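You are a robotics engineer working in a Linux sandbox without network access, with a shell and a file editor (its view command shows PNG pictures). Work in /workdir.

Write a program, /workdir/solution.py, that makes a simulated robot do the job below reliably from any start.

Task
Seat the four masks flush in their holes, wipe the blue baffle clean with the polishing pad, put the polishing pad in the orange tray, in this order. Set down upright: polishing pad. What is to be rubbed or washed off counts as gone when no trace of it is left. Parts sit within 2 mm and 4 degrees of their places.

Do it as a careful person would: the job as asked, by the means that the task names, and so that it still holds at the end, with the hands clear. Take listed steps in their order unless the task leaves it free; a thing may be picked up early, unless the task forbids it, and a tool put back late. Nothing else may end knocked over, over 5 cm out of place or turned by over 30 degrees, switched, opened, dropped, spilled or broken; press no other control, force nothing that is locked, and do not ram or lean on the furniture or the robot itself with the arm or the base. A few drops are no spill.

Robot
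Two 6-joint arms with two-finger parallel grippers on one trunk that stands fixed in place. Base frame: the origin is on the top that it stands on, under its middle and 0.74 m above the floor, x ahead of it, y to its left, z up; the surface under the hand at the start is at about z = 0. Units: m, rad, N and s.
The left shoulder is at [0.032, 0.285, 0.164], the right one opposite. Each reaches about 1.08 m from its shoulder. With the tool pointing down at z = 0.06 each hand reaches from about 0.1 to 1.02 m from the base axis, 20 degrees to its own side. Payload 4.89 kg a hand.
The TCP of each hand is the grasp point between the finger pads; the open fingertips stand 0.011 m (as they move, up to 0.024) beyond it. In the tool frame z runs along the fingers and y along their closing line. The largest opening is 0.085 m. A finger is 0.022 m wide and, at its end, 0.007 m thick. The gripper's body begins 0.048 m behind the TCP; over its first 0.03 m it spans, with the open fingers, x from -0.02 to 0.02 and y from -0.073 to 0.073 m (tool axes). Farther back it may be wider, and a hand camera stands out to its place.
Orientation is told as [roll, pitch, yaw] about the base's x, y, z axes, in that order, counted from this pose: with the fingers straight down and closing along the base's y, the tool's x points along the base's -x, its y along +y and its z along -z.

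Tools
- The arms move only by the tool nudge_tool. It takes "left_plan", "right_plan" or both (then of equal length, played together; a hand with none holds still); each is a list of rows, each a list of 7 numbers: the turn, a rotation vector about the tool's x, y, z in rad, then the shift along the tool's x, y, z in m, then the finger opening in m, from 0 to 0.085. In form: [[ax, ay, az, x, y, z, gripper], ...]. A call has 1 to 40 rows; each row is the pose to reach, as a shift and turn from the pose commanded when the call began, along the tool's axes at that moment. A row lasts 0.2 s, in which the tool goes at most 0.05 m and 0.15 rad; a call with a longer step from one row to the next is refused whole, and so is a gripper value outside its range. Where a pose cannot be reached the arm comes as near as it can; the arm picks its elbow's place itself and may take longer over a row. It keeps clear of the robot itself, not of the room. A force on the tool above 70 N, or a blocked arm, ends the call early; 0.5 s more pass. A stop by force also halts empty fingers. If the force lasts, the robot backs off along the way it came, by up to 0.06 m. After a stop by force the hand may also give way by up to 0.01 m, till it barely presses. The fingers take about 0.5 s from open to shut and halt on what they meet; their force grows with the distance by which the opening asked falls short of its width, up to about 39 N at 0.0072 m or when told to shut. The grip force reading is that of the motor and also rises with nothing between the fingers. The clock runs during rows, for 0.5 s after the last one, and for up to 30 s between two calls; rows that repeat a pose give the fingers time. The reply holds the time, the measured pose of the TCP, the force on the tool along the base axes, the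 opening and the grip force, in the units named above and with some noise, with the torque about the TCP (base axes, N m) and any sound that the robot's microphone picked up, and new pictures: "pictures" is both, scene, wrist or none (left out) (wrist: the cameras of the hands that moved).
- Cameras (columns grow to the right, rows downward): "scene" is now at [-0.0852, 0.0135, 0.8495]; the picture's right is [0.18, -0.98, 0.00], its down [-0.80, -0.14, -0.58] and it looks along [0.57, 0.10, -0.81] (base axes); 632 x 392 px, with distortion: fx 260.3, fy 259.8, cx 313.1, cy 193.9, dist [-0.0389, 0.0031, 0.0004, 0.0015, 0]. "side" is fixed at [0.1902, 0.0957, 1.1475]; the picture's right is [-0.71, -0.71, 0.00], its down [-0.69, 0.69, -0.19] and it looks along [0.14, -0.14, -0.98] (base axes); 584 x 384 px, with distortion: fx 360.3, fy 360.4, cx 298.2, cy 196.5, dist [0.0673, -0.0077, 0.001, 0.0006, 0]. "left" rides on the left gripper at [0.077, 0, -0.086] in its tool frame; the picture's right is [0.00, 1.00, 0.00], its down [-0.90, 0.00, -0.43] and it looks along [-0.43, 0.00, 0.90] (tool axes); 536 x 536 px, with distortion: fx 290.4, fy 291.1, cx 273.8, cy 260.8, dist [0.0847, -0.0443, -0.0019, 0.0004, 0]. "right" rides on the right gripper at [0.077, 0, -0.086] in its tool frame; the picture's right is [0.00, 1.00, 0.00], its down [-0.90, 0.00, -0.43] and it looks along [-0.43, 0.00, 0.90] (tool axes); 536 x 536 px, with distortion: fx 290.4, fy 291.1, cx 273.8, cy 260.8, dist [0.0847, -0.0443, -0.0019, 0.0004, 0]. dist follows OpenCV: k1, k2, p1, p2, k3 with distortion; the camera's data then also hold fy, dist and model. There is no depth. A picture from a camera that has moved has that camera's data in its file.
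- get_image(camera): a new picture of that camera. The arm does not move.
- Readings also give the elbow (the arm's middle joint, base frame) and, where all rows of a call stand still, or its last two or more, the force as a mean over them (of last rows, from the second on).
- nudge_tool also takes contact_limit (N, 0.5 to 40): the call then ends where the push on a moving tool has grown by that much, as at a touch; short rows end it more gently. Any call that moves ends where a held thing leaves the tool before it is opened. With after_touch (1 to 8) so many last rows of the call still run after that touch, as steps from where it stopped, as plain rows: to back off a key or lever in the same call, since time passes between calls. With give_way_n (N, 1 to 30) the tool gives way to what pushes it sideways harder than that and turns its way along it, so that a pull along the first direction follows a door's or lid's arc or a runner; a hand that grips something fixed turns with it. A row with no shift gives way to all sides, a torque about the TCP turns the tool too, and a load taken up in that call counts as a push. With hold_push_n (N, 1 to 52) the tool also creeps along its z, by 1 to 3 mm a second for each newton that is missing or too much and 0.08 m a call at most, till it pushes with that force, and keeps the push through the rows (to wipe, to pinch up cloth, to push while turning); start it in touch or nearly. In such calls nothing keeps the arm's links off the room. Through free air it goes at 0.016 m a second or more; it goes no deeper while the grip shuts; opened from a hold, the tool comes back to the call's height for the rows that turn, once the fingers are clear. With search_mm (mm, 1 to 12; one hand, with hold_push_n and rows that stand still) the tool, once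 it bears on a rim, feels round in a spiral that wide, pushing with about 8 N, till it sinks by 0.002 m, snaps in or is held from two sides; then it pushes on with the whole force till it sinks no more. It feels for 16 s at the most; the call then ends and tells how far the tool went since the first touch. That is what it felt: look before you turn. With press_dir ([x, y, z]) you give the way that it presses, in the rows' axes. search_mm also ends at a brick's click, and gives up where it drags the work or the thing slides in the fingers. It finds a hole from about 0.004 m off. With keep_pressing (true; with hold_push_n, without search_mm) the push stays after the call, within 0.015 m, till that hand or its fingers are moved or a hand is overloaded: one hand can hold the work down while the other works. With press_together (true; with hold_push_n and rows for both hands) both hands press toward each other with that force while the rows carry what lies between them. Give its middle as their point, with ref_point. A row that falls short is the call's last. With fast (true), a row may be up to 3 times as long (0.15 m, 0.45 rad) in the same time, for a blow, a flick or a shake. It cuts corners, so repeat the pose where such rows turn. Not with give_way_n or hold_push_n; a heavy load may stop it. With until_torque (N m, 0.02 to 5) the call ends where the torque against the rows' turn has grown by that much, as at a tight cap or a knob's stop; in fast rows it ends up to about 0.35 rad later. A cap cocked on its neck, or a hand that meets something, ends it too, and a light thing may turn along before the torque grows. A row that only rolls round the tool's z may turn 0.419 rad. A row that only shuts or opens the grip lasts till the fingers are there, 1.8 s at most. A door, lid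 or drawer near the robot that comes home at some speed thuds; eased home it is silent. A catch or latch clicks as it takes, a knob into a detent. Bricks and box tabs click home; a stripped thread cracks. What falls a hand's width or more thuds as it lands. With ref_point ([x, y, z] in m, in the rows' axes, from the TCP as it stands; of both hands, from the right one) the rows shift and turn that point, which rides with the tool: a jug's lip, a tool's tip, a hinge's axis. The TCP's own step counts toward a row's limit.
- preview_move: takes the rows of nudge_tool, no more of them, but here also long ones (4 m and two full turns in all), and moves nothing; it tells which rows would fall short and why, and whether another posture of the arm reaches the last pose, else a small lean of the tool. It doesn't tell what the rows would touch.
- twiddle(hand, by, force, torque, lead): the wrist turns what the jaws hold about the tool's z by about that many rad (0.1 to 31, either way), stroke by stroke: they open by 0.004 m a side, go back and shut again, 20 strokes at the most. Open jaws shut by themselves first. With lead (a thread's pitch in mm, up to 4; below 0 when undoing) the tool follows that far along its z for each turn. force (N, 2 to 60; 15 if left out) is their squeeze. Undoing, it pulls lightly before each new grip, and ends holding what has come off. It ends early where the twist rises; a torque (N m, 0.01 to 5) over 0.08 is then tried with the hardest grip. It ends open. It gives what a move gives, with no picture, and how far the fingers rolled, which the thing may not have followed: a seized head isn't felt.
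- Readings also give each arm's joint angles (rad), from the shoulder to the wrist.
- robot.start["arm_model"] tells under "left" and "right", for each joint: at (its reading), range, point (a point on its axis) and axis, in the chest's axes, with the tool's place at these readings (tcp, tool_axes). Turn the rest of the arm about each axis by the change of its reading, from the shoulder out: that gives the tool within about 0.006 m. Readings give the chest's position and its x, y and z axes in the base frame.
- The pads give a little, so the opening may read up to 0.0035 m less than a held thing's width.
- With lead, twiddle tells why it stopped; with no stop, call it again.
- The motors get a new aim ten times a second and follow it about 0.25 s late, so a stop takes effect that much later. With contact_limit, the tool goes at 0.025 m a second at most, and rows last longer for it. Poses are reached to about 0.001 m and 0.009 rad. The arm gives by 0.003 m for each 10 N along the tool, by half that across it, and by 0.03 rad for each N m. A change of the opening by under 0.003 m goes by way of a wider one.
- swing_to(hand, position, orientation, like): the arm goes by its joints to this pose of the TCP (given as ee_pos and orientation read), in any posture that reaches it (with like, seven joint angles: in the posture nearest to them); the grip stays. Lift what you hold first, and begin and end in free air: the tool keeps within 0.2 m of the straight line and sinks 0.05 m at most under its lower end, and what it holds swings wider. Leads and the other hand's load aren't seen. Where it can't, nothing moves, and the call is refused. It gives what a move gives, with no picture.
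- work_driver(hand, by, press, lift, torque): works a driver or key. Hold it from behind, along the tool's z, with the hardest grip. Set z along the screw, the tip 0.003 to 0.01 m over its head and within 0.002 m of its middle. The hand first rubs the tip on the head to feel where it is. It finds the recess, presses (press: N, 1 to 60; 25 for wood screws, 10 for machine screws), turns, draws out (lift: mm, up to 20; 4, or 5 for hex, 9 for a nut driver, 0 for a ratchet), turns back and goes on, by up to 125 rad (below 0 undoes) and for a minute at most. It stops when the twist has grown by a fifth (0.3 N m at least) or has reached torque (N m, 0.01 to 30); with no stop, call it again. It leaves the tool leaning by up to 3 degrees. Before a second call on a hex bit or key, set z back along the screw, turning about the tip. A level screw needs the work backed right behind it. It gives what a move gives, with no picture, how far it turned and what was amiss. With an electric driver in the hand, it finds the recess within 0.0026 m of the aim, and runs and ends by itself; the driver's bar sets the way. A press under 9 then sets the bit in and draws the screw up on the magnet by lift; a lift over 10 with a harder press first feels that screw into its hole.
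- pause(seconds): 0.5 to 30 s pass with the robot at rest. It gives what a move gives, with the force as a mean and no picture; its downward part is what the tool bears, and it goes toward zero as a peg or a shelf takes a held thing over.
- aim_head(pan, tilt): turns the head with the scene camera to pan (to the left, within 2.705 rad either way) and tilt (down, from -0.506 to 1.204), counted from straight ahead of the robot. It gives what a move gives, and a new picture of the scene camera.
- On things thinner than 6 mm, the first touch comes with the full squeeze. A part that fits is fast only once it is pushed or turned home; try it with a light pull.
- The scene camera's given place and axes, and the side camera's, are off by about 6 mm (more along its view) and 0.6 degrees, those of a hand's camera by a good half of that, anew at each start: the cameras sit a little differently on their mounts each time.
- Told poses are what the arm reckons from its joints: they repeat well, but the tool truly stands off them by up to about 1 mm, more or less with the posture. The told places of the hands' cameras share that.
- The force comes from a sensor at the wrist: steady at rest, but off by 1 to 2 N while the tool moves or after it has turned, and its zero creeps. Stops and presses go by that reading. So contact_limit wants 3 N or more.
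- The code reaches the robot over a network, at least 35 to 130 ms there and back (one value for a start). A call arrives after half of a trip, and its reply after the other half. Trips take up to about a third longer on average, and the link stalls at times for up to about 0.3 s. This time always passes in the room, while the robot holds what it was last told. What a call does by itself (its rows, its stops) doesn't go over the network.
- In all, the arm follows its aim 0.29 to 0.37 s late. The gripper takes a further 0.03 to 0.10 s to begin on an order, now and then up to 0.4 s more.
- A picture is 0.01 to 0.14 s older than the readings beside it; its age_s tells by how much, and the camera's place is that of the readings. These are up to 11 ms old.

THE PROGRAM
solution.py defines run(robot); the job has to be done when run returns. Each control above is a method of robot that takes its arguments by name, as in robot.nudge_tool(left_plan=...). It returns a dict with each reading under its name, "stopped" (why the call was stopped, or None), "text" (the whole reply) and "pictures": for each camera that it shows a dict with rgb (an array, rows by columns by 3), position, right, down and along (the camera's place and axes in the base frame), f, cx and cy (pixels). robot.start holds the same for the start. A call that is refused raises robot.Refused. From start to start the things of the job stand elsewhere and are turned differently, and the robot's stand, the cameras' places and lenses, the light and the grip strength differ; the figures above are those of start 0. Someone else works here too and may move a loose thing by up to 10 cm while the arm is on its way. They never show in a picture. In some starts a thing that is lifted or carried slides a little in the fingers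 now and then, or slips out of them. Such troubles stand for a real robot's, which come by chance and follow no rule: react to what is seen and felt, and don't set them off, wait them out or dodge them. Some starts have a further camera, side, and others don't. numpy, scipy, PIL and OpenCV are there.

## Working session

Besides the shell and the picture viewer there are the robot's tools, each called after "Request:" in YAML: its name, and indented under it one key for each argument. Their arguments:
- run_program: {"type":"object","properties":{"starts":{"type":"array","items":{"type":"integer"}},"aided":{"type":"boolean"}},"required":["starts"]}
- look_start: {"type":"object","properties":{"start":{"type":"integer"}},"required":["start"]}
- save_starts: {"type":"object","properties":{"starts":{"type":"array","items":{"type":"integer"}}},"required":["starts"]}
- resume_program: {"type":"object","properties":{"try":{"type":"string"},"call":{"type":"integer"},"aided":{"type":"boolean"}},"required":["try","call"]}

Start 0 reads:
t: 0.0
left_ee_pos: [0.5288, 0.1847, 0.2712]
left_orientation: [0.004, 0.002, -0.001]
left_force: [0.0, 0.0, 0.0]
left_ft_torque: [0.0, 0.0, 0.0]
left_width: 0.0853
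left_grasp_force: 0.0
left_joint angles: [0.208, 0.054, 0.0, 1.709, 1.761, 1.573, 0.206]
left_elbow: [0.081, 0.408, 0.588]
right_ee_pos: [0.561, -0.2855, 0.3454]
right_orientation: [0.0, 0.0, -0.001]
right_force: [0.0, 0.0, 0.0]
right_ft_torque: [0.0, 0.0, 0.0]
right_width: 0.0853
right_grasp_force: 0.0
right_joint angles: [0.002, 0.021, 0.0, 1.553, 1.574, 1.571, 0.002]
right_elbow: [0.069, -0.413, 0.5889]
chest position: [0.0001, -0.0002, 0.164]
chest axes: [[1.0, -0.0004, 0.0], [0.0004, 1.0, 0.0], [0.0, 0.0, 1.0]]
head pan, tilt: [0.178, 0.951]
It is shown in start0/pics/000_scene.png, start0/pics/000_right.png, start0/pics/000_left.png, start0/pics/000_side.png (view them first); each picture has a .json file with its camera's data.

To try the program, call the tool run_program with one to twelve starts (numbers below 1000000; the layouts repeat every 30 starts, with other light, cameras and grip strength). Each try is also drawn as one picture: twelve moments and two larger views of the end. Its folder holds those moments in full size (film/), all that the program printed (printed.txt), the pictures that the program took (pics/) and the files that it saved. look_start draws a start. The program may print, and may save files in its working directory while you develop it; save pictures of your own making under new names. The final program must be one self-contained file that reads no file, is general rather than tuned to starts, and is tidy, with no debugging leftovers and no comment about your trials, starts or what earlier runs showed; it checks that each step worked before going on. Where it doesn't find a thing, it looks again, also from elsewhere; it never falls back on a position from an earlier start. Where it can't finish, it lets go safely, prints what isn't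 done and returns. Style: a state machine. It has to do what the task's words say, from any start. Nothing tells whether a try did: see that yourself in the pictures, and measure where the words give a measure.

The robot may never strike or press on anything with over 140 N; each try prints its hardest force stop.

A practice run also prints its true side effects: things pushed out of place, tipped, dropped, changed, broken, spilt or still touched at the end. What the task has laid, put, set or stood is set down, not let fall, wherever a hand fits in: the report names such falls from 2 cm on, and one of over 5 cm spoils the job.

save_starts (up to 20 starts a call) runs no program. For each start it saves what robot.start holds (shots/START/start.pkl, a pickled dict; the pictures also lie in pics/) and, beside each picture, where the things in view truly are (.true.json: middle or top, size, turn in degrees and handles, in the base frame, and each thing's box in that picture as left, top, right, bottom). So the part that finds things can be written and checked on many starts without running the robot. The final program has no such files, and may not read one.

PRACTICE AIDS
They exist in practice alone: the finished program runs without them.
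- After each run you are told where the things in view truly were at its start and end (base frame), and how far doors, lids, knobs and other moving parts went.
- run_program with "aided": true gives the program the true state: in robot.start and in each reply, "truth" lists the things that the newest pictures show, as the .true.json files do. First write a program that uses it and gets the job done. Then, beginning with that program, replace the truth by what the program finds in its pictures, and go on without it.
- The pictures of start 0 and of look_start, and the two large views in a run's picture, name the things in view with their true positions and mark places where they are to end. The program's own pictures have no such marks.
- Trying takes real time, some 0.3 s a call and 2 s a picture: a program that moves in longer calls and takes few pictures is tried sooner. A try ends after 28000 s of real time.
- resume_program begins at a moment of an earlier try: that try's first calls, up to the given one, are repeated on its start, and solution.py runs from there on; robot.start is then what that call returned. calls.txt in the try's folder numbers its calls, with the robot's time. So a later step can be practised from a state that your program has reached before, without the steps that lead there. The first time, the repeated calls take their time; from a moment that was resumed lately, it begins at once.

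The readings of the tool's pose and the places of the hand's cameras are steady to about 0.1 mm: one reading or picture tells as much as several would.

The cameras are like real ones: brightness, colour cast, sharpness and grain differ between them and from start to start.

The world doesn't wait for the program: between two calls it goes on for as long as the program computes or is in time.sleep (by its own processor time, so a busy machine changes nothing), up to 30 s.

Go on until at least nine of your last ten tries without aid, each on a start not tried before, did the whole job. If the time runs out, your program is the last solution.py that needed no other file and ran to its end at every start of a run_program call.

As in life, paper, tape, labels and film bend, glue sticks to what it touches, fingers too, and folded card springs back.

```bash
cd /workdir; ls -laR . | head -50; cat start0/pics/*.json; nproc; free -g; python3 -c "import cv2, scipy, numpy; print(cv2.__version__, scipy.__version__, numpy.__version__)"
```

```text
.:
total 16
drwxr-xr-x  4 agent agent 4096 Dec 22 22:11 .
drwxr-xr-x 22 root  root  4096 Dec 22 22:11 ..
drwxr-xr-x  2 agent agent 4096 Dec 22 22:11 pics
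drwxr-xr-x  3 agent agent 4096 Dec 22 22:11 start0

./pics:
total 8
drwxr-xr-x 2 agent agent 4096 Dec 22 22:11 .
drwxr-xr-x 4 agent agent 4096 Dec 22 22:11 ..

./start0:
total 12
drwxr-xr-x 3 agent agent 4096 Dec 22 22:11 .
drwxr-xr-x 4 agent agent 4096 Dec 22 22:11 ..
drwxr-xr-x 2 agent agent 4096 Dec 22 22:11 pics

./start0/pics:
total 1348
drwxr-xr-x 2 agent agent   4096 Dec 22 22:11 .
drwxr-xr-x 3 agent agent   4096 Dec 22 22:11 ..
-rw-r--r-- 1 agent agent    267 Jan  1  1970 000_left.json
-rw-r--r-- 1 agent agent 328360 Jan  1  1970 000_left.png
-rw-r--r-- 1 agent agent    277 Jan  1  1970 000_right.json
-rw-r--r-- 1 agent agent 360386 Jan  1  1970 000_right.png
-rw-r--r-- 1 agent agent    277 Jan  1  1970 000_scene.json
-rw-r--r-- 1 agent agent 296671 Jan  1  1970 000_scene.png
-rw-r--r-- 1 agent agent    276 Jan  1  1970 000_side.json
-rw-r--r-- 1 agent agent 364011 Jan  1  1970 000_side.png
{"position": [0.4521, 0.1855, 0.357], "right": [0.0035, 1.0, 0.002], "down": [0.9028, -0.004, 0.43], "along": [0.43, 0.0002, -0.9028], "f": 290.4, "cx": 273.8, "cy": 260.8, "fy": 291.1, "dist": [0.0847, -0.0443, -0.0019, 0.0004, 0], "model": "radial", "age_s": 0.043}{"position": [0.4839, -0.2854, 0.4314], "right": [0.0017, 1.0, -0.0007], "down": [0.9021, -0.0013, 0.4314], "along": [0.4314, -0.0014, -0.9021], "f": 290.4, "cx": 273.8, "cy": 260.8, "fy": 291.1, "dist": [0.0847, -0.0443, -0.0019, 0.0004, 0], "model": "radial", "age_s": 0.024}{"position": [-0.0852, 0.0135, 0.8495], "right": [0.1765, -0.9843, 0.0], "down": [-0.8016, -0.1438, -0.5804], "along": [0.5713, 0.1025, -0.8143], "f": 260.3, "cx": 313.1, "cy": 193.9, "fy": 259.8, "dist": [-0.0389, 0.0031, 0.0004, 0.0015, 0], "model": "radial", "age_s": 0.044}{"position": [0.1902, 0.0957, 1.1475], "right": [-0.7064, -0.7078, 0.0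], "down": [-0.6948, 0.6933, -0.1914], "along": [0.1355, -0.1352, -0.9815], "f": 360.3, "cx": 298.2, "cy": 196.5, "fy": 360.4, "dist": [0.0673, -0.0077, 0.001, 0.0006, 0], "model": "radial", "age_s": 0.043}2
               total        used        free      shared  buff/cache   available
Mem:               3           0           3           0           0           3
Swap:              0           0           0
4.12.0 1.16.1 2.3.5
```

View /workdir/start0/pics/000_scene.png

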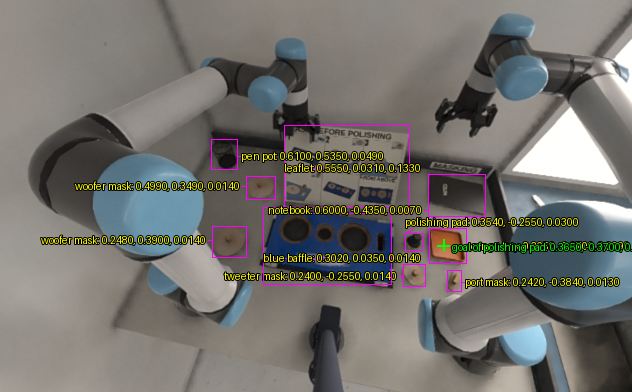

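View /workdir/start0/pics/000_right.png

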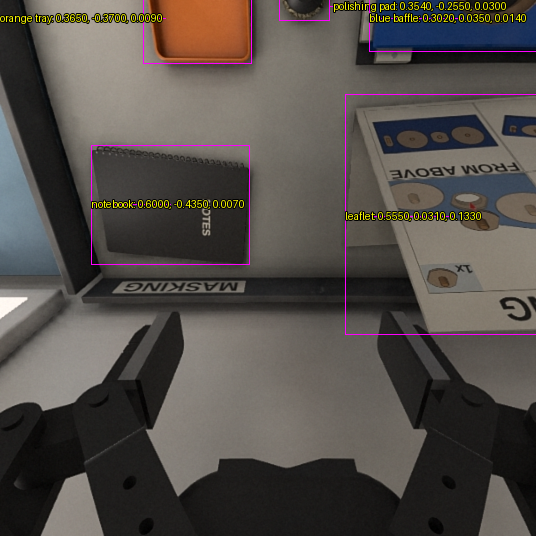

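View /workdir/start0/pics/000_left.png

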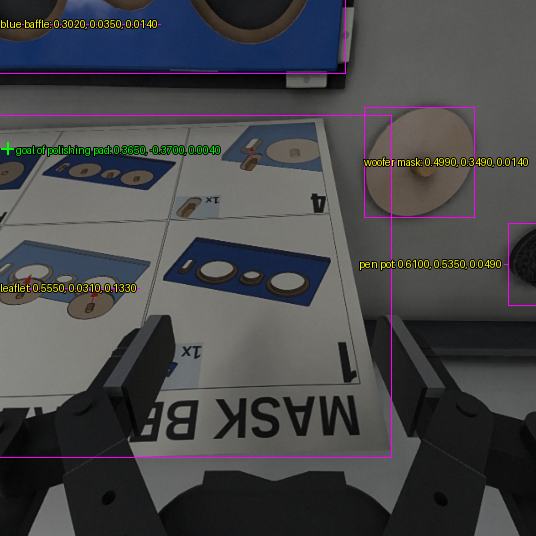

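View /workdir/start0/pics/000_side.png

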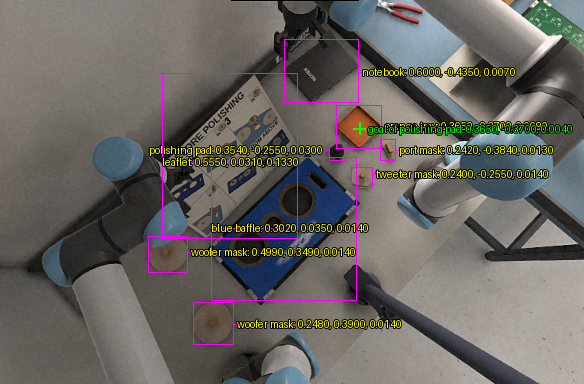

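Request:
save_starts:
  starts: [0,1,2,3,4,5,6,7,8,9,10,11,12,13,14,15,16,17,18,19]

```text
shots/0: start.pkl, pics/000_scene.true.json, pics/000_right.true.json, pics/000_left.true.json, pics/000_side.true.json
shots/1: start.pkl, pics/000_scene.true.json, pics/000_right.true.json, pics/000_left.true.json, pics/000_side.true.json
shots/2: start.pkl, pics/000_scene.true.json, pics/000_right.true.json, pics/000_left.true.json, pics/000_side.true.json
shots/3: start.pkl, pics/000_scene.true.json, pics/000_right.true.json, pics/000_left.true.json, pics/000_side.true.json
shots/4: start.pkl, pics/000_scene.true.json, pics/000_right.true.json, pics/000_left.true.json, pics/000_side.true.json
shots/5: start.pkl, pics/000_scene.true.json, pics/000_right.true.json, pics/000_left.true.json, pics/000_side.true.json
shots/6: start.pkl, pics/000_scene.true.json, pics/000_right.true.json, pics/000_left.true.json, pics/000_side.true.json
shots/7: start.pkl, pics/000_scene.true.json, pics/000_right.true.json, pics/000_left.true.json, pics/000_side.true.json
shots/8: start.pkl, pics/000_scene.true.json, pics/000_right.true.json, pics/000_left.true.json, pics/000_side.true.json
shots/9: start.pkl, pics/000_scene.true.json, pics/000_right.true.json, pics/000_left.true.json, pics/000_side.true.json
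shots/10: start.pkl, pics/000_scene.true.json, pics/000_right.true.json, pics/000_left.true.json, pics/000_side.true.json
shots/11: start.pkl, pics/000_scene.true.json, pics/000_right.true.json, pics/000_left.true.json, pics/000_side.true.json
shots/12: start.pkl, pics/000_scene.true.json, pics/000_right.true.json, pics/000_left.true.json, pics/000_side.true.json
shots/13: start.pkl, pics/000_scene.true.json, pics/000_right.true.json, pics/000_left.true.json, pics/000_side.true.json
shots/14: start.pkl, pics/000_scene.true.json, pics/000_right.true.json, pics/000_left.true.json, pics/000_side.true.json
shots/15: start.pkl, pics/000_scene.true.json, pics/000_right.true.json, pics/000_left.true.json, pics/000_side.true.json
shots/16: start.pkl, pics/000_scene.true.json, pics/000_right.true.json, pics/000_left.true.json, pics/000_side.true.json
shots/17: start.pkl, pics/000_scene.true.json, pics/000_right.true.json, pics/000_left.true.json, pics/000_side.true.json
shots/18: start.pkl, pics/000_scene.true.json, pics/000_right.true.json, pics/000_left.true.json, pics/000_side.true.json
shots/19: start.pkl, pics/000_scene.true.json, pics/000_right.true.json, pics/000_left.true.json, pics/000_side.true.json
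```

```bash
cd /workdir; ls -R shots | head -40; ls pics | head; cat shots/0/pics/*scene*.true.json
```

```text
shots:
0
1
10
11
12
13
14
15
16
17
18
19
2
3
4
5
6
7
8
9

shots/0:
pics
start.pkl

shots/0/pics:
000_left.json
000_left.png
000_left.true.json
000_right.json
000_right.png
000_right.true.json
000_scene.json
000_scene.png
000_scene.true.json
000_side.json
000_side.png
000_side.true.json

{"time_s": 0.0, "things": [{"name": "woofer mask", "centre": [0.248, 0.39, 0.014], "size": [0.116, 0.116, 0.029], "yaw": -125.0, "tilt": 0, "foot_top_z": [0.0, 0.029], "box": [212, 226, 246, 257]}, {"name": "woofer mask", "centre": [0.499, 0.349, 0.014], "size": [0.116, 0.116, 0.029], "yaw": -75.0, "tilt": 0, "foot_top_z": [0.0, 0.029], "box": [246, 176, 275, 199]}, {"name": "tweeter mask", "centre": [0.24, -0.255, 0.014], "size": [0.061, 0.072, 0.029], "yaw": -55.0, "tilt": 0, "foot_top_z": [0.0, 0.029], "box": [403, 264, 425, 286]}, {"name": "port mask", "centre": [0.242, -0.384, 0.013], "size": [0.027, 0.072, 0.027], "yaw": -115.0, "tilt": 0, "foot_top_z": [0.0, 0.027], "box": [447, 270, 461, 291]}, {"name": "polishing pad", "centre": [0.354, -0.255, 0.03], "size": [0.054, 0.054, 0.06], "yaw": -96.0, "tilt": 0, "foot_top_z": [0.0, 0.06], "box": [405, 233, 422, 250]}, {"name": "blue baffle", "centre": [0.302, 0.035, 0.014], "size": [0.42, 0.215, 0.019], "yaw": -90.0, "tilt": 0, "foot_top_z": [0.004, 0.023], "box": [263, 207, 391, 284]}, {"name": "orange tray", "top": [0.365, -0.37, 0.004], "size": [0.1, 0.1], "yaw": -90.0}, {"name": "leaflet", "centre": [0.555, 0.031, 0.133], "size": [0.42, 0.193, 0.265], "yaw": -87.0, "tilt": 0, "foot_top_z": [0.0, 0.265], "box": [284, 125, 409, 213]}, {"name": "notebook", "centre": [0.6, -0.435, 0.007], "size": [0.155, 0.21, 0.013], "yaw":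 -6.0, "tilt": 0, "foot_top_z": [0.0, 0.013], "box": [428, 174, 485, 216]}, {"name": "orange tray", "centre": [0.365, -0.37, 0.009], "size": [0.11, 0.11, 0.018], "yaw": -90.0, "tilt": 0, "foot_top_z": [0.0, 0.018], "box": [429, 228, 466, 263]}, {"name": "pen pot", "centre": [0.61, 0.535, 0.049], "size": [0.08, 0.08, 0.098], "yaw": -90.0, "tilt": 0, "foot_top_z": [0.0, 0.098], "box": [211, 139, 237, 169]}]}
```

Request:
save_starts:
  starts: [20,21,22,23,24,25,26,27,28,29,30,31,32,33,34,35,36,37,38,39]

```text
shots/20: start.pkl, pics/000_scene.true.json, pics/000_right.true.json, pics/000_left.true.json, pics/000_side.true.json
shots/21: start.pkl, pics/000_scene.true.json, pics/000_right.true.json, pics/000_left.true.json, pics/000_side.true.json
shots/22: start.pkl, pics/000_scene.true.json, pics/000_right.true.json, pics/000_left.true.json, pics/000_side.true.json
shots/23: start.pkl, pics/000_scene.true.json, pics/000_right.true.json, pics/000_left.true.json, pics/000_side.true.json
shots/24: start.pkl, pics/000_scene.true.json, pics/000_right.true.json, pics/000_left.true.json, pics/000_side.true.json
shots/25: start.pkl, pics/000_scene.true.json, pics/000_right.true.json, pics/000_left.true.json, pics/000_side.true.json
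shots/26: start.pkl, pics/000_scene.true.json, pics/000_right.true.json, pics/000_left.true.json, pics/000_side.true.json
shots/27: start.pkl, pics/000_scene.true.json, pics/000_right.true.json, pics/000_left.true.json, pics/000_side.true.json
shots/28: start.pkl, pics/000_scene.true.json, pics/000_right.true.json, pics/000_left.true.json, pics/000_side.true.json
shots/29: start.pkl, pics/000_scene.true.json, pics/000_right.true.json, pics/000_left.true.json, pics/000_side.true.json
shots/30: start.pkl, pics/000_scene.true.json, pics/000_right.true.json, pics/000_left.true.json, pics/000_side.true.json
shots/31: start.pkl, pics/000_scene.true.json, pics/000_right.true.json, pics/000_left.true.json, pics/000_side.true.json
shots/32: start.pkl, pics/000_scene.true.json, pics/000_right.true.json, pics/000_left.true.json, pics/000_side.true.json
shots/33: start.pkl, pics/000_scene.true.json, pics/000_right.true.json, pics/000_left.true.json, pics/000_side.true.json
shots/34: start.pkl, pics/000_scene.true.json, pics/000_right.true.json, pics/000_left.true.json, pics/000_side.true.json
shots/35: start.pkl, pics/000_scene.true.json, pics/000_right.true.json, pics/000_left.true.json, pics/000_side.true.json
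shots/36: start.pkl, pics/000_scene.true.json, pics/000_right.true.json, pics/000_left.true.json, pics/000_side.true.json
shots/37: start.pkl, pics/000_scene.true.json, pics/000_right.true.json, pics/000_left.true.json, pics/000_side.true.json
shots/38: start.pkl, pics/000_scene.true.json, pics/000_right.true.json, pics/000_left.true.json, pics/000_side.true.json
shots/39: start.pkl, pics/000_scene.true.json, pics/000_right.true.json, pics/000_left.true.json, pics/000_side.true.json
```

```bash
cd /workdir; cat > tl.py <<'E'
import json,glob,pickle,sys
for s in range(40):
    try: st=pickle.load(open(f'shots/{s}/start.pkl','rb'))
    except Exception as e: continue
    th={}
    for f in sorted(glob.glob(f'shots/{s}/pics/*.true.json')):
        for t in json.load(open(f))['things']:
            if 'centre' in t: th[(t['name'],tuple(t['centre']))]=t
    print('==',s,list(st['pictures']), st['left_ee_pos'],st['right_ee_pos'], st.get('head pan, tilt'), st.get('chest position'))
    for k in sorted(th):
        t=th[k]; print('   ',t['name'],t['centre'],t['size'],t['yaw'],t['tilt'],t['foot_top_z'], {a:b for a,b in t.items() if a not in ('name','centre','size','yaw','tilt','foot_top_z','box')} or '')
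E
python3 tl.py > all.txt; head -110 all.txt; python3 -c "
import pickle
s=pickle.load(open('shots/0/start.pkl','rb'))
for k,v in s.items():
    if k=='pictures':
        for c,p in v.items(): print(c,{a:(b if a!='rgb' else b.shape) for a,b in p.items()})
    else: print(k,repr(v))
"
```

```text
== 0 ['scene', 'right', 'left', 'side'] [0.5288, 0.1847, 0.2712] [0.561, -0.2855, 0.3454] [0.178, 0.951] [0.0001, -0.0002, 0.164]
    blue baffle [0.302, 0.035, 0.014] [0.42, 0.215, 0.019] -90.0 0 [0.004, 0.023] 
    leaflet [0.555, 0.031, 0.133] [0.42, 0.193, 0.265] -87.0 0 [0.0, 0.265] 
    notebook [0.6, -0.435, 0.007] [0.155, 0.21, 0.013] -6.0 0 [0.0, 0.013] 
    orange tray [0.365, -0.37, 0.009] [0.11, 0.11, 0.018] -90.0 0 [0.0, 0.018] 
    pen pot [0.61, 0.535, 0.049] [0.08, 0.08, 0.098] -90.0 0 [0.0, 0.098] 
    polishing pad [0.354, -0.255, 0.03] [0.054, 0.054, 0.06] -96.0 0 [0.0, 0.06] 
    port mask [0.242, -0.384, 0.013] [0.027, 0.072, 0.027] -115.0 0 [0.0, 0.027] 
    tweeter mask [0.24, -0.255, 0.014] [0.061, 0.072, 0.029] -55.0 0 [0.0, 0.029] 
    woofer mask [0.248, 0.39, 0.014] [0.116, 0.116, 0.029] -125.0 0 [0.0, 0.029] 
    woofer mask [0.499, 0.349, 0.014] [0.116, 0.116, 0.029] -75.0 0 [0.0, 0.029] 
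== 1 ['scene', 'right', 'left', 'side'] [0.5387, 0.1559, 0.277] [0.5359, -0.306, 0.3475] None [-0.0001, -0.0, 0.1641]
    blue baffle [0.302, 0.035, 0.014] [0.42, 0.215, 0.019] -90.0 0 [0.004, 0.023] 
    leaflet [0.556, -0.005, 0.133] [0.42, 0.193, 0.265] -85.0 0 [0.0, 0.265] 
    notebook [0.6, -0.435, 0.007] [0.155, 0.21, 0.013] -6.0 0 [0.0, 0.013] 
    orange tray [0.365, -0.37, 0.009] [0.11, 0.11, 0.018] -90.0 0 [0.0, 0.018] 
    polishing pad [0.369, -0.239, 0.03] [0.054, 0.054, 0.06] -86.0 0 [0.0, 0.06] 
    port mask [0.237, -0.369, 0.013] [0.027, 0.072, 0.027] -98.0 0 [0.0, 0.027] 
    tweeter mask [0.199, -0.26, 0.014] [0.061, 0.072, 0.029] -49.0 0 [0.0, 0.029] 
    woofer mask [0.211, 0.387, 0.014] [0.116, 0.116, 0.029] -95.0 0 [0.0, 0.029] 
    woofer mask [0.462, 0.364, 0.014] [0.116, 0.116, 0.029] -83.0 0 [0.0, 0.029] 
== 2 ['scene', 'right', 'left', 'side'] [0.5313, 0.181, 0.3663] [0.5742, -0.3678, 0.2715] None [0.0001, 0.0001, 0.1639]
    blue baffle [0.302, 0.035, 0.014] [0.42, 0.215, 0.019] -90.0 0 [0.004, 0.023] 
    leaflet [0.567, -0.077, 0.133] [0.42, 0.193, 0.265] -92.0 0 [0.0, 0.265] 
    notebook [0.6, -0.435, 0.007] [0.155, 0.21, 0.013] -6.0 0 [0.0, 0.013] 
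    orange tray [0.365, -0.37, 0.009] [0.11, 0.11, 0.018] -90.0 0 [0.0, 0.018] 
    polishing pad [0.397, -0.259, 0.03] [0.054, 0.054, 0.06] -103.0 0 [0.0, 0.06] 
    port mask [0.118, -0.241, 0.013] [0.027, 0.072, 0.027] -85.0 0 [0.0, 0.027] 
    tweeter mask [0.225, -0.252, 0.014] [0.061, 0.072, 0.029] -57.0 0 [0.0, 0.029] 
    woofer mask [0.188, 0.361, 0.014] [0.116, 0.116, 0.029] -90.0 0 [0.0, 0.029] 
    woofer mask [0.538, 0.321, 0.014] [0.116, 0.116, 0.029] -111.0 0 [0.0, 0.029] 
== 3 ['scene', 'right', 'left', 'side'] [0.5367, 0.1657, 0.3725] [0.6363, -0.3, 0.3067] None [0.0001, -0.0, 0.1639]
    blue baffle [0.302, 0.035, 0.014] [0.42, 0.215, 0.019] -90.0 0 [0.004, 0.023] 
    leaflet [0.593, 0.066, 0.133] [0.42, 0.193, 0.265] -94.0 0 [0.0, 0.265] 
    notebook [0.6, -0.435, 0.007] [0.155, 0.21, 0.013] -6.0 0 [0.0, 0.013] 
    orange tray [0.365, -0.37, 0.009] [0.11, 0.11, 0.018] -90.0 0 [0.0, 0.018] 
    polishing pad [0.388, -0.253, 0.03] [0.054, 0.054, 0.06] -117.0 0 [0.0, 0.06] 
    port mask [0.138, -0.245, 0.013] [0.027, 0.072, 0.027] -139.0 0 [0.0, 0.027] 
    tweeter mask [0.271, -0.252, 0.014] [0.061, 0.072, 0.029] -53.0 0 [0.0, 0.029] 
    woofer mask [0.191, 0.346, 0.014] [0.116, 0.116, 0.029] -75.0 0 [0.0, 0.029] 
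    woofer mask [0.357, 0.347, 0.014] [0.116, 0.116, 0.029] -89.0 0 [0.0, 0.029] 
== 4 ['scene', 'right', 'left', 'side'] [0.5468, 0.1259, 0.2722] [0.6452, -0.3865, 0.336] None [-0.0001, 0.0002, 0.164]
    blue baffle [0.302, 0.035, 0.014] [0.42, 0.215, 0.019] -90.0 0 [0.004, 0.023] 
    leaflet [0.57, -0.008, 0.133] [0.42, 0.193, 0.265] -93.0 0 [0.0, 0.265] 
    notebook [0.6, -0.435, 0.007] [0.155, 0.21, 0.013] -6.0 0 [0.0, 0.013] 
    orange tray [0.365, -0.37, 0.009] [0.11, 0.11, 0.018] -90.0 0 [0.0, 0.018] 
    polishing pad [0.377, -0.246, 0.03] [0.054, 0.054, 0.06] -90.0 0 [0.0, 0.06] 
    port mask [0.194, -0.375, 0.013] [0.027, 0.072, 0.027] -119.0 0 [0.0, 0.027] 
    tweeter mask [0.247, -0.256, 0.014] [0.061, 0.072, 0.029] -50.0 0 [0.0, 0.029] 
    woofer mask [0.254, 0.37, 0.014] [0.116, 0.116, 0.029] -78.0 0 [0.0, 0.029] 
    woofer mask [0.454, 0.361, 0.014] [0.116, 0.116, 0.029] -57.0 0 [0.0, 0.029] 
== 5 ['scene', 'right', 'left', 'side'] [0.5965, 0.2671, 0.2796] [0.5215, -0.2067, 0.3241] None [0.0001, -0.0001, 0.1642]
    blue baffle [0.302, 0.035, 0.014] [0.42, 0.215, 0.019] -90.0 0 [0.004, 0.023] 
    leaflet [0.568, 0.014, 0.133] [0.42, 0.193, 0.265] -85.0 0 [0.0, 0.265] 
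    notebook [0.6, -0.435, 0.007] [0.155, 0.21, 0.013] -6.0 0 [0.0, 0.013] 
    orange tray [0.365, -0.37, 0.009] [0.11, 0.11, 0.018] -90.0 0 [0.0, 0.018] 
    pen pot [0.61, 0.535, 0.049] [0.08, 0.08, 0.098] -90.0 0 [0.0, 0.098] 
    polishing pad [0.39, -0.236, 0.03] [0.054, 0.054, 0.06] -79.0 0 [0.0, 0.06] 
    port mask [0.115, -0.245, 0.013] [0.027, 0.072, 0.027] -104.0 0 [0.0, 0.027] 
    tweeter mask [0.217, -0.259, 0.014] [0.061, 0.072, 0.029] -53.0 0 [0.0, 0.029] 
    woofer mask [0.21, 0.362, 0.014] [0.116, 0.116, 0.029] -79.0 0 [0.0, 0.029] 
    woofer mask [0.492, 0.356, 0.014] [0.116, 0.116, 0.029] -102.0 0 [0.0, 0.029] 
== 6 ['scene', 'right', 'left', 'side'] [0.536, 0.1647, 0.2783] [0.5897, -0.3396, 0.3645] [0.031, 1.107] [-0.0002, -0.0, 0.1641]
    blue baffle [0.302, 0.035, 0.014] [0.42, 0.215, 0.019] -90.0 0 [0.004, 0.023] 
    leaflet [0.541, 0.0, 0.133] [0.42, 0.193, 0.265] -89.0 0 [0.0, 0.265] 
    notebook [0.6, -0.435, 0.007] [0.155, 0.21, 0.013] -6.0 0 [0.0, 0.013] 
    orange tray [0.365, -0.37, 0.009] [0.11, 0.11, 0.018] -90.0 0 [0.0, 0.018] 
    pen pot [0.61, 0.535, 0.049] [0.08, 0.08, 0.098] -90.0 0 [0.0, 0.098] 
    polishing pad [0.333, -0.256, 0.03] [0.054, 0.054, 0.06] -91.0 0 [0.0, 0.06] 
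    port mask [0.212, -0.392, 0.013] [0.027, 0.072, 0.027] -100.0 0 [0.0, 0.027] 
    tweeter mask [0.24, -0.255, 0.014] [0.061, 0.072, 0.029] -55.0 0 [0.0, 0.029] 
    woofer mask [0.214, 0.371, 0.014] [0.116, 0.116, 0.029] -62.0 0 [0.0, 0.029] 
    woofer mask [0.469, 0.378, 0.014] [0.116, 0.116, 0.029] -79.0 0 [0.0, 0.029] 
== 7 ['scene', 'right', 'left', 'side'] [0.545, 0.134, 0.3113] [0.5548, -0.2967, 0.3066] None [-0.0001, 0.0, 0.1639]
    blue baffle [0.302, 0.035, 0.014] [0.42, 0.215, 0.019] -90.0 0 [0.004, 0.023] 
    leaflet [0.574, 0.031, 0.133] [0.42, 0.193, 0.265] -87.0 0 [0.0, 0.265] 
    notebook [0.6, -0.435, 0.007] [0.155, 0.21, 0.013] -6.0 0 [0.0, 0.013] 
    orange tray [0.365, -0.37, 0.009] [0.11, 0.11, 0.018] -90.0 0 [0.0, 0.018] 
    polishing pad [0.356, -0.26, 0.03] [0.054, 0.054, 0.06] -90.0 0 [0.0, 0.06] 
    port mask [0.239, -0.403, 0.013] [0.027, 0.072, 0.027] -111.0 0 [0.0, 0.027] 
    tweeter mask [0.19, -0.251, 0.014] [0.061, 0.072, 0.029] -80.0 0 [0.0, 0.029] 
    woofer mask [0.256, 0.359, 0.014] [0.116, 0.116, 0.029] -109.0 0 [0.0, 0.029] 
    woofer mask [0.439, 0.343, 0.014] [0.116, 0.116, 0.029] -117.0 0 [0.0, 0.029] 
== 8 ['scene', 'right', 'left', 'side'] [0.5283, 0.1885, 0.3725] [0.5361, -0.2667, 0.3219] [0.204, 1.147] [-0.0, -0.0001, 0.164]
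    blue baffle [0.302, 0.035, 0.014] [0.42, 0.215, 0.019] -90.0 0 [0.004, 0.023] 
    leaflet [0.578, -0.036, 0.133] [0.42, 0.193, 0.265] -89.0 0 [0.0, 0.265] 
    notebook [0.6, -0.435, 0.007] [0.155, 0.21, 0.013] -6.0 0 [0.0, 0.013] 
    orange tray [0.365, -0.37, 0.009] [0.11, 0.11, 0.018] -90.0 0 [0.0, 0.018] 
    polishing pad [0.38, -0.245, 0.03] [0.054, 0.054, 0.06] -83.0 0 [0.0, 0.06] 
    port mask [0.246, -0.367, 0.013] [0.027, 0.072, 0.027] -106.0 0 [0.0, 0.027] 
    tweeter mask [0.208, -0.25, 0.014] [0.061, 0.072, 0.029] -58.0 0 [0.0, 0.029] 
    woofer mask [0.184, 0.339, 0.014] [0.116, 0.116, 0.029] -85.0 0 [0.0, 0.029] 
    woofer mask [0.353, 0.348, 0.014] [0.116, 0.116, 0.029] -102.0 0 [0.0, 0.029] 
== 9 ['scene', 'right', 'left', 'side'] [0.5305, 0.1844, 0.2932] [0.511, -0.2312, 0.3538] None [0.0001, 0.0001, 0.164]
    blue baffle [0.302, 0.035, 0.014] [0.42, 0.215, 0.019] -90.0 0 [0.004, 0.023] 
    leaflet [0.596, -0.046, 0.133] [0.42, 0.193, 0.265] -85.0 0 [0.0, 0.265] 
    notebook [0.6, -0.435, 0.007] [0.155, 0.21, 0.013] -6.0 0 [0.0, 0.013] 
    orange tray [0.365, -0.37, 0.009] [0.11, 0.11, 0.018] -90.0 0 [0.0, 0.018] 
    pen pot [0.61, 0.535, 0.049] [0.08, 0.08, 0.098] -90.0 0 [0.0, 0.098] 
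    polishing pad [0.422, -0.261, 0.03] [0.054, 0.054, 0.06] -120.0 0 [0.0, 0.06] 
    port mask [0.134, -0.241, 0.013] [0.027, 0.072, 0.027] -127.0 0 [0.0, 0.027] 
    tweeter mask [0.237, -0.261, 0.014] [0.061, 0.072, 0.029] -65.0 0 [0.0, 0.029] 
    woofer mask [0.25, 0.389, 0.014] [0.116, 0.116, 0.029] -79.0 0 [0.0, 0.029] 
    woofer mask [0.521, 0.365, 0.014] [0.116, 0.116, 0.029] -60.0 0 [0.0, 0.029] 
== 10 ['scene', 'right', 'left', 'side'] [0.5466, 0.1259, 0.2826] [0.4667, -0.3118, 0.3603] None [0.0, -0.0002, 0.164]
    blue baffle [0.302, 0.035, 0.014] [0.42, 0.215, 0.019] -90.0 0 [0.004, 0.023] 
    leaflet [0.577, -0.032, 0.133] [0.42, 0.193, 0.265] -95.0 0 [0.0, 0.265] 
    notebook [0.6, -0.435, 0.007] [0.155, 0.21, 0.013] -6.0 0 [0.0, 0.013] 
    orange tray [0.365, -0.37, 0.009] [0.11, 0.11, 0.018] -90.0 0 [0.0, 0.018] 
    polishing pad [0.382, -0.248, 0.03] [0.054, 0.054, 0.06] -119.0 0 [0.0, 0.06] 
stopped None
text 't: 0.0\nleft_ee_pos: [0.5288, 0.1847, 0.2712]\nleft_orientation: [0.004, 0.002, -0.001]\nleft_force: [0.0, 0.0, 0.0]\nleft_ft_torque: [0.0, 0.0, 0.0]\nleft_width: 0.0853\nleft_grasp_force: 0.0\nleft_joint angles: [0.208, 0.054, 0.0, 1.709, 1.761, 1.573, 0.206]\nleft_elbow: [0.081, 0.408, 0.588]\nright_ee_pos: [0.561, -0.2855, 0.3454]\nright_orientation: [0.0, 0.0, -0.001]\nright_force: [0.0, 0.0, 0.0]\nright_ft_torque: [0.0, 0.0, 0.0]\nright_width: 0.0853\nright_grasp_force: 0.0\nright_joint angles: [0.002, 0.021, 0.0, 1.553, 1.574, 1.571, 0.002]\nright_elbow: [0.069, -0.413, 0.5889]\nchest position: [0.0001, -0.0002, 0.164]\nchest axes: [[1.0, -0.0004, 0.0], [0.0004, 1.0, 0.0], [0.0, 0.0, 1.0]]\nhead pan, tilt: [0.178, 0.951]'
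t 0.0
left_ee_pos [0.5288, 0.1847, 0.2712]
left_orientation [0.004, 0.002, -0.001]
left_force [0.0, 0.0, 0.0]
left_ft_torque [0.0, 0.0, 0.0]
left_width 0.0853
left_grasp_force 0.0
left_joint angles [0.208, 0.054, 0.0, 1.709, 1.761, 1.573, 0.206]
left_elbow [0.081, 0.408, 0.588]
right_ee_pos [0.561, -0.2855, 0.3454]
right_orientation [0.0, 0.0, -0.001]
right_force [0.0, 0.0, 0.0]
right_ft_torque [0.0, 0.0, 0.0]
right_width 0.0853
right_grasp_force 0.0
right_joint angles [0.002, 0.021, 0.0, 1.553, 1.574, 1.571, 0.002]
right_elbow [0.069, -0.413, 0.5889]
chest position [0.0001, -0.0002, 0.164]
chest axes [[1.0, -0.0004, 0.0], [0.0004, 1.0, 0.0], [0.0, 0.0, 1.0]]
head pan, tilt [0.178, 0.951]
scene {'position': array([-0.0852,  0.0135,  0.8495]), 'right': array([ 0.1765, -0.9843,  0.    ]), 'down': array([-0.8016, -0.1438, -0.5804]), 'along': array([ 0.5713,  0.1025, -0.8143]), 'f': 260.3, 'cx': 313.1, 'cy': 193.9, 'fy': 259.8, 'dist': array([-0.0389,  0.0031,  0.0004,  0.0015,  0.    ]), 'model': 'radial', 'age_s': 0.044, 'rgb': (392, 632, 3)}
right {'position': array([ 0.4839, -0.2854,  0.4314]), 'right': array([ 1.7e-03,  1.0e+00, -7.0e-04]), 'down': array([ 0.9021, -0.0013,  0.4314]), 'along': array([ 0.4314, -0.0014, -0.9021]), 'f': 290.4, 'cx': 273.8, 'cy': 260.8, 'fy': 291.1, 'dist': array([ 0.0847, -0.0443, -0.0019,  0.0004,  0.    ]), 'model': 'radial', 'age_s': 0.024, 'rgb': (536, 536, 3)}
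left {'position': array([0.4521, 0.1855, 0.357 ]), 'right': array([0.0035, 1.    , 0.002 ]), 'down': array([ 0.9028, -0.004 ,  0.43  ]), 'along': array([ 4.300e-01,  2.000e-04, -9.028e-01]), 'f': 290.4, 'cx': 273.8, 'cy': 260.8, 'fy': 291.1, 'dist': array([ 0.0847, -0.0443, -0.0019,  0.0004,  0.    ]), 'model': 'radial', 'age_s': 0.043, 'rgb': (536, 536, 3)}
side {'position': array([0.1902, 0.0957, 1.1475]), 'right': array([-0.7064, -0.7078,  0.    ]), 'down': array([-0.6948,  0.6933, -0.1914]), 'along': array([ 0.1355, -0.1352, -0.9815]), 'f': 360.3, 'cx': 298.2, 'cy': 196.5, 'fy': 360.4, 'dist': array([ 0.0673, -0.0077,  0.001 ,  0.0006,  0.    ]), 'model': 'radial', 'age_s': 0.043, 'rgb': (384, 584, 3)}
arm_model {'left': {'at': [0.20752, 0.05393, 0.0, 1.70955, 1.76104, 1.57307, 0.20543], 'range': [[-2.96706, 2.96706], [-1.65806, 1.95477], [0.0, 0.0], [0.03491, 2.86234], [-1.15192, 4.76475], [-2.96706, 2.96706], [-3.05433, 3.05433]], 'point': [[0.06, 0.42, 0.0], [0.0316, 0.285, 0.0], [0.0316, 0.285, 0.0], [0.081, 0.4084, 0.4244], [0.4574, 0.3292, 0.3494], [0.4313, 0.2049, 0.3494], [0.5289, 0.1846, 0.2491]], 'axis': [[0.0, 0.0, -1.0], [0.206, 0.9785, 0.0], [0.0, 0.0, 0.0], [0.206, 0.9785, 0.0], [-0.206, -0.9785, 0.0], [0.9785, -0.206, -0.0024], [0.0019, -0.0027, 1.0]], 'slides': [False, False, False, False, False, False, False], 'tcp': [0.5287, 0.1849, 0.1071], 'tool_axes': [[-1.0, 0.0021, 0.0019], [0.0021, 1.0, 0.0027], [-0.0019, 0.0027, -1.0]]}, 'right': {'at': [0.00122, 0.02147, 0.0, 1.55299, 1.57411, 1.57062, 0.00157], 'range': [[-2.96706, 2.96706], [-1.65806, 1.95477], [0.0, 0.0], [0.03491, 2.86234], [-1.15192, 4.76475], [-2.96706, 2.96706], [-3.05433, 3.05433]], 'point': [[0.06, -0.42, 0.0], [0.0598, -0.282, 0.0], [0.0598, -0.282, 0.0], [0.0691, -0.413, 0.4249],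 [0.4611, -0.4125, 0.4235], [0.4609, -0.2855, 0.4235], [0.5609, -0.2854, 0.3235]], 'axis': [[0.0, 0.0, 1.0], [-0.0012, 1.0, 0.0], [0.0, 0.0, 0.0], [-0.0012, 1.0, 0.0], [0.0012, -1.0, 0.0], [-1.0, -0.0012, 0.0003], [-0.0003, 0.0001, -1.0]], 'slides': [False, False, False, False, False, False, False], 'tcp': [0.5609, -0.2854, 0.1814], 'tool_axes': [[-1.0, 0.0005, 0.0003], [0.0005, 1.0, 0.0001], [-0.0003, 0.0001, -1.0]]}}
```

```bash
cd /workdir; grep == all.txt | cut -c1-130; for n in "blue baffle" "orange tray" "notebook" "pen pot"; do grep "$n" all.txt | sort | uniq -c; done; grep -v -E "==|blue baffle|orange tray|notebook|pen pot|mask|pad|leaflet" all.txt | sort | uniq -c
python3 - <<'E'
import re,ast,collections,numpy as np
d=collections.defaultdict(list)
for l in open('all.txt'):
    m=re.match(r'\s+([a-z ]+) (\[.*?\]) (\[.*?\]) (\S+) (\S+)',l)
    if m: d[m[1]].append(ast.literal_eval(m[2])+ast.literal_eval(m[3])+[float(m[4])])
for k,v in d.items():
    v=np.array(v); print(k,len(v),v.min(0),v.max(0))
E
```

```text
== 0 ['scene', 'right', 'left', 'side'] [0.5288, 0.1847, 0.2712] [0.561, -0.2855, 0.3454] [0.178, 0.951] [0.0001, -0.0002, 0.164]
== 1 ['scene', 'right', 'left', 'side'] [0.5387, 0.1559, 0.277] [0.5359, -0.306, 0.3475] None [-0.0001, -0.0, 0.1641]
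== 2 ['scene', 'right', 'left', 'side'] [0.5313, 0.181, 0.3663] [0.5742, -0.3678, 0.2715] None [0.0001, 0.0001, 0.1639]
== 3 ['scene', 'right', 'left', 'side'] [0.5367, 0.1657, 0.3725] [0.6363, -0.3, 0.3067] None [0.0001, -0.0, 0.1639]
== 4 ['scene', 'right', 'left', 'side'] [0.5468, 0.1259, 0.2722] [0.6452, -0.3865, 0.336] None [-0.0001, 0.0002, 0.164]
== 5 ['scene', 'right', 'left', 'side'] [0.5965, 0.2671, 0.2796] [0.5215, -0.2067, 0.3241] None [0.0001, -0.0001, 0.1642]
== 6 ['scene', 'right', 'left', 'side'] [0.536, 0.1647, 0.2783] [0.5897, -0.3396, 0.3645] [0.031, 1.107] [-0.0002, -0.0, 0.1641]
== 7 ['scene', 'right', 'left', 'side'] [0.545, 0.134, 0.3113] [0.5548, -0.2967, 0.3066] None [-0.0001, 0.0, 0.1639]
== 8 ['scene', 'right', 'left', 'side'] [0.5283, 0.1885, 0.3725] [0.5361, -0.2667, 0.3219] [0.204, 1.147] [-0.0, -0.0001, 0.164]
== 9 ['scene', 'right', 'left', 'side'] [0.5305, 0.1844, 0.2932] [0.511, -0.2312, 0.3538] None [0.0001, 0.0001, 0.164]
== 10 ['scene', 'right', 'left', 'side'] [0.5466, 0.1259, 0.2826] [0.4667, -0.3118, 0.3603] None [0.0, -0.0002, 0.164]
== 11 ['scene', 'right', 'left', 'side'] [0.6121, 0.2056, 0.3316] [0.5031, -0.2489, 0.3266] None [-0.0, 0.0002, 0.164]
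== 12 ['scene', 'right', 'left', 'side'] [0.5418, 0.1461, 0.279] [0.6192, -0.275, 0.3431] None [0.0001, -0.0, 0.1641]
== 13 ['scene', 'right', 'left', 'side'] [0.5814, 0.1424, 0.2693] [0.5497, -0.2945, 0.359] None [0.0, 0.0, 0.164]
== 14 ['scene', 'right', 'left', 'side'] [0.5436, 0.1399, 0.3455] [0.6752, -0.3338, 0.2843] None [0.0, -0.0001, 0.164]
== 15 ['scene', 'right', 'left', 'side'] [0.5469, 0.1252, 0.3365] [0.4989, -0.2564, 0.3708] [-0.037, 1.119] [-0.0003, 0.0001, 0.16
== 16 ['scene', 'right', 'left', 'side'] [0.5448, 0.1346, 0.3165] [0.6256, -0.3905, 0.3305] None [-0.0, 0.0001, 0.164]
== 17 ['scene', 'right', 'left', 'side'] [0.5845, 0.2064, 0.3428] [0.5193, -0.2146, 0.2634] None [0.0001, -0.0001, 0.1642]
== 18 ['scene', 'right', 'left', 'side'] [0.5827, 0.2214, 0.3626] [0.5405, -0.3103, 0.2776] None [0.0, -0.0001, 0.164]
== 19 ['scene', 'right', 'left', 'side'] [0.5413, 0.1477, 0.338] [0.6126, -0.2802, 0.2972] None [0.0, -0.0, 0.164]
== 20 ['scene', 'right', 'left', 'side'] [0.5286, 0.1876, 0.2931] [0.6053, -0.4237, 0.263] [-0.124, 1.164] [-0.0001, -0.0001, 0.16
== 21 ['scene', 'right', 'left', 'side'] [0.6136, 0.1241, 0.2692] [0.5854, -0.3023, 0.3157] [-0.112, 1.126] [-0.0001, 0.0001, 0.16
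== 22 ['scene', 'right', 'left', 'side'] [0.5286, 0.188, 0.3218] [0.5417, -0.2686, 0.2822] None [0.0, -0.0002, 0.1639]
== 23 ['scene', 'right', 'left', 'side'] [0.6087, 0.1687, 0.295] [0.5525, -0.2736, 0.3246] [0.077, 1.134] [-0.0001, 0.0001, 0.1642
== 24 ['scene', 'right', 'left', 'side'] [0.3261, 0.5085, 0.2731] [0.6223, -0.3884, 0.3523] None [0.0001, 0.0001, 0.1639]
== 25 ['scene', 'right', 'left', 'side'] [0.5397, 0.1533, 0.2702] [0.5676, -0.3196, 0.3123] None [-0.0001, 0.0001, 0.1639]
== 26 ['scene', 'right', 'left', 'side'] [0.5399, 0.1558, 0.319] [0.6374, -0.3381, 0.3286] [-0.052, 1.114] [-0.0003, -0.0, 0.1641]
== 27 ['scene', 'right', 'left', 'side'] [0.5343, 0.1695, 0.2826] [0.4844, -0.2823, 0.3355] None [-0.0001, -0.0, 0.1639]
== 28 ['scene', 'right', 'left', 'side'] [0.5428, 0.1433, 0.3353] [0.6533, -0.3732, 0.2801] [-0.038, 1.054] [0.0001, -0.0001, 0.16
== 29 ['scene', 'right', 'left', 'side'] [0.548, 0.1198, 0.3552] [0.4991, -0.2571, 0.3044] None [-0.0, 0.0001, 0.1637]
== 30 ['scene', 'right', 'left', 'side'] [0.5495, 0.1108, 0.3081] [0.4866, -0.2784, 0.3685] None [0.0, 0.0, 0.1638]
== 31 ['scene', 'right', 'left', 'side'] [0.5457, 0.1302, 0.2761] [0.6272, -0.3363, 0.3345] [0.049, 0.956] [-0.0, -0.0001, 0.164]
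== 32 ['scene', 'right', 'left', 'side'] [0.5291, 0.1864, 0.33] [0.5173, -0.2166, 0.2689] None [0.0002, -0.0, 0.1639]
== 33 ['scene', 'right', 'left', 'side'] [0.5385, 0.1557, 0.356] [0.5423, -0.2749, 0.3582] None [0.0, 0.0002, 0.1641]
== 34 ['scene', 'right', 'left', 'side'] [0.5206, 0.2096, 0.3428] [0.5534, -0.3517, 0.2853] None [-0.0, 0.0001, 0.164]
== 35 ['scene', 'right', 'left', 'side'] [0.5298, 0.1841, 0.2957] [0.5573, -0.275, 0.2806] None [-0.0, 0.0002, 0.1638]
== 36 ['scene', 'right', 'left', 'side'] [0.532, 0.179, 0.2693] [0.6032, -0.4082, 0.3588] None [-0.0, 0.0001, 0.1641]
== 37 ['scene', 'right', 'left', 'side'] [0.5457, 0.1313, 0.2837] [0.5107, -0.3588, 0.3311] None [-0.0001, 0.0001, 0.1641]
== 38 ['scene', 'right', 'left', 'side'] [0.4659, 0.0917, 0.3634] [0.5756, -0.3666, 0.3059] None [-0.0001, -0.0, 0.1641]
== 39 ['scene', 'right', 'left', 'side'] [0.5602, 0.1982, 0.3223] [0.6394, -0.2723, 0.3028] None [0.0001, 0.0, 0.1639]
     40     blue baffle [0.302, 0.035, 0.014] [0.42, 0.215, 0.019] -90.0 0 [0.004, 0.023] 
     40     orange tray [0.365, -0.37, 0.009] [0.11, 0.11, 0.018] -90.0 0 [0.0, 0.018] 
     40     notebook [0.6, -0.435, 0.007] [0.155, 0.21, 0.013] -6.0 0 [0.0, 0.013] 
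     13     pen pot [0.61, 0.535, 0.049] [0.08, 0.08, 0.098] -90.0 0 [0.0, 0.098] 
blue baffle 40 [ 3.02e-01  3.50e-02  1.40e-02  4.20e-01  2.15e-01  1.90e-02 -9.00e+01] [ 3.02e-01  3.50e-02  1.40e-02  4.20e-01  2.15e-01  1.90e-02 -9.00e+01]
leaflet 39 [ 5.34e-01 -8.50e-02  1.33e-01  4.20e-01  1.93e-01  2.65e-01 -9.80e+01] [  0.607   0.082   0.133   0.42    0.193   0.265 -82.   ]
notebook 40 [ 0.6   -0.435  0.007  0.155  0.21   0.013 -6.   ] [ 0.6   -0.435  0.007  0.155  0.21   0.013 -6.   ]
orange tray 40 [ 3.65e-01 -3.70e-01  9.00e-03  1.10e-01  1.10e-01  1.80e-02 -9.00e+01] [ 3.65e-01 -3.70e-01  9.00e-03  1.10e-01  1.10e-01  1.80e-02 -9.00e+01]
pen pot 13 [ 6.10e-01  5.35e-01  4.90e-02  8.00e-02  8.00e-02  9.80e-02 -9.00e+01] [ 6.10e-01  5.35e-01  4.90e-02  8.00e-02  8.00e-02  9.80e-02 -9.00e+01]
polishing pad 40 [ 3.33e-01 -2.70e-01  3.00e-02  5.40e-02  5.40e-02  6.00e-02 -1.20e+02] [ 4.48e-01 -2.29e-01  3.00e-02  5.40e-02  5.40e-02  6.00e-02 -6.10e+01]
port mask 40 [ 1.02e-01 -4.03e-01  1.30e-02  2.70e-02  7.20e-02  2.70e-02 -1.48e+02] [ 3.33e-01 -2.24e-01  1.30e-02  2.70e-02  7.20e-02  2.70e-02 -8.50e+01]
tweeter mask 40 [ 1.86e-01 -2.71e-01  1.40e-02  6.10e-02  7.20e-02  2.90e-02 -8.20e+01] [ 2.77e-01 -2.50e-01  1.40e-02  6.10e-02  7.20e-02  2.90e-02 -4.90e+01]
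woofer mask 80 [ 1.84e-01  3.20e-01  1.40e-02  1.16e-01  1.16e-01  2.90e-02 -1.28e+02] [ 5.38e-01  4.02e-01  1.40e-02  1.16e-01  1.16e-01  2.90e-02 -5.50e+01]
```

```bash
cd /workdir; mkdir -p v; cat > mont.py <<'E'
import sys,cv2,numpy as np
def mont(files,out,cols=3,scale=1.0):
    ims=[cv2.imread(f) if isinstance(f,str) else f for f in files]
    ims=[cv2.resize(i,None,fx=scale,fy=scale,interpolation=cv2.INTER_AREA if scale<1 else cv2.INTER_CUBIC) for i in ims]
    h=max(i.shape[0] for i in ims);w=max(i.shape[1] for i in ims)
    rows=(len(ims)+cols-1)//cols
    M=np.zeros((rows*h,cols*w,3),np.uint8)
    for k,i in enumerate(ims):
        M[k//cols*h:k//cols*h+i.shape[0],k%cols*w:k%cols*w+i.shape[1]]=i
    cv2.imwrite(out,M)
if __name__=='__main__':
    mont(sys.argv[4:],sys.argv[1],int(sys.argv[2]),float(sys.argv[3]))
E
python3 mont.py v/a.png 3 1 $(for i in 0 1 2 3 4 5 6 7 8; do echo shots/$i/pics/000_scene.png; done)
python3 - <<'E'
import cv2
i=cv2.imread('/workdir/shots/0/pics/000_scene.png')[110:310,190:500]
cv2.imwrite('/workdir/v/b.png',cv2.resize(i,None,fx=4,fy=4,interpolation=cv2.INTER_CUBIC))
E
```

```text
(no output)
```

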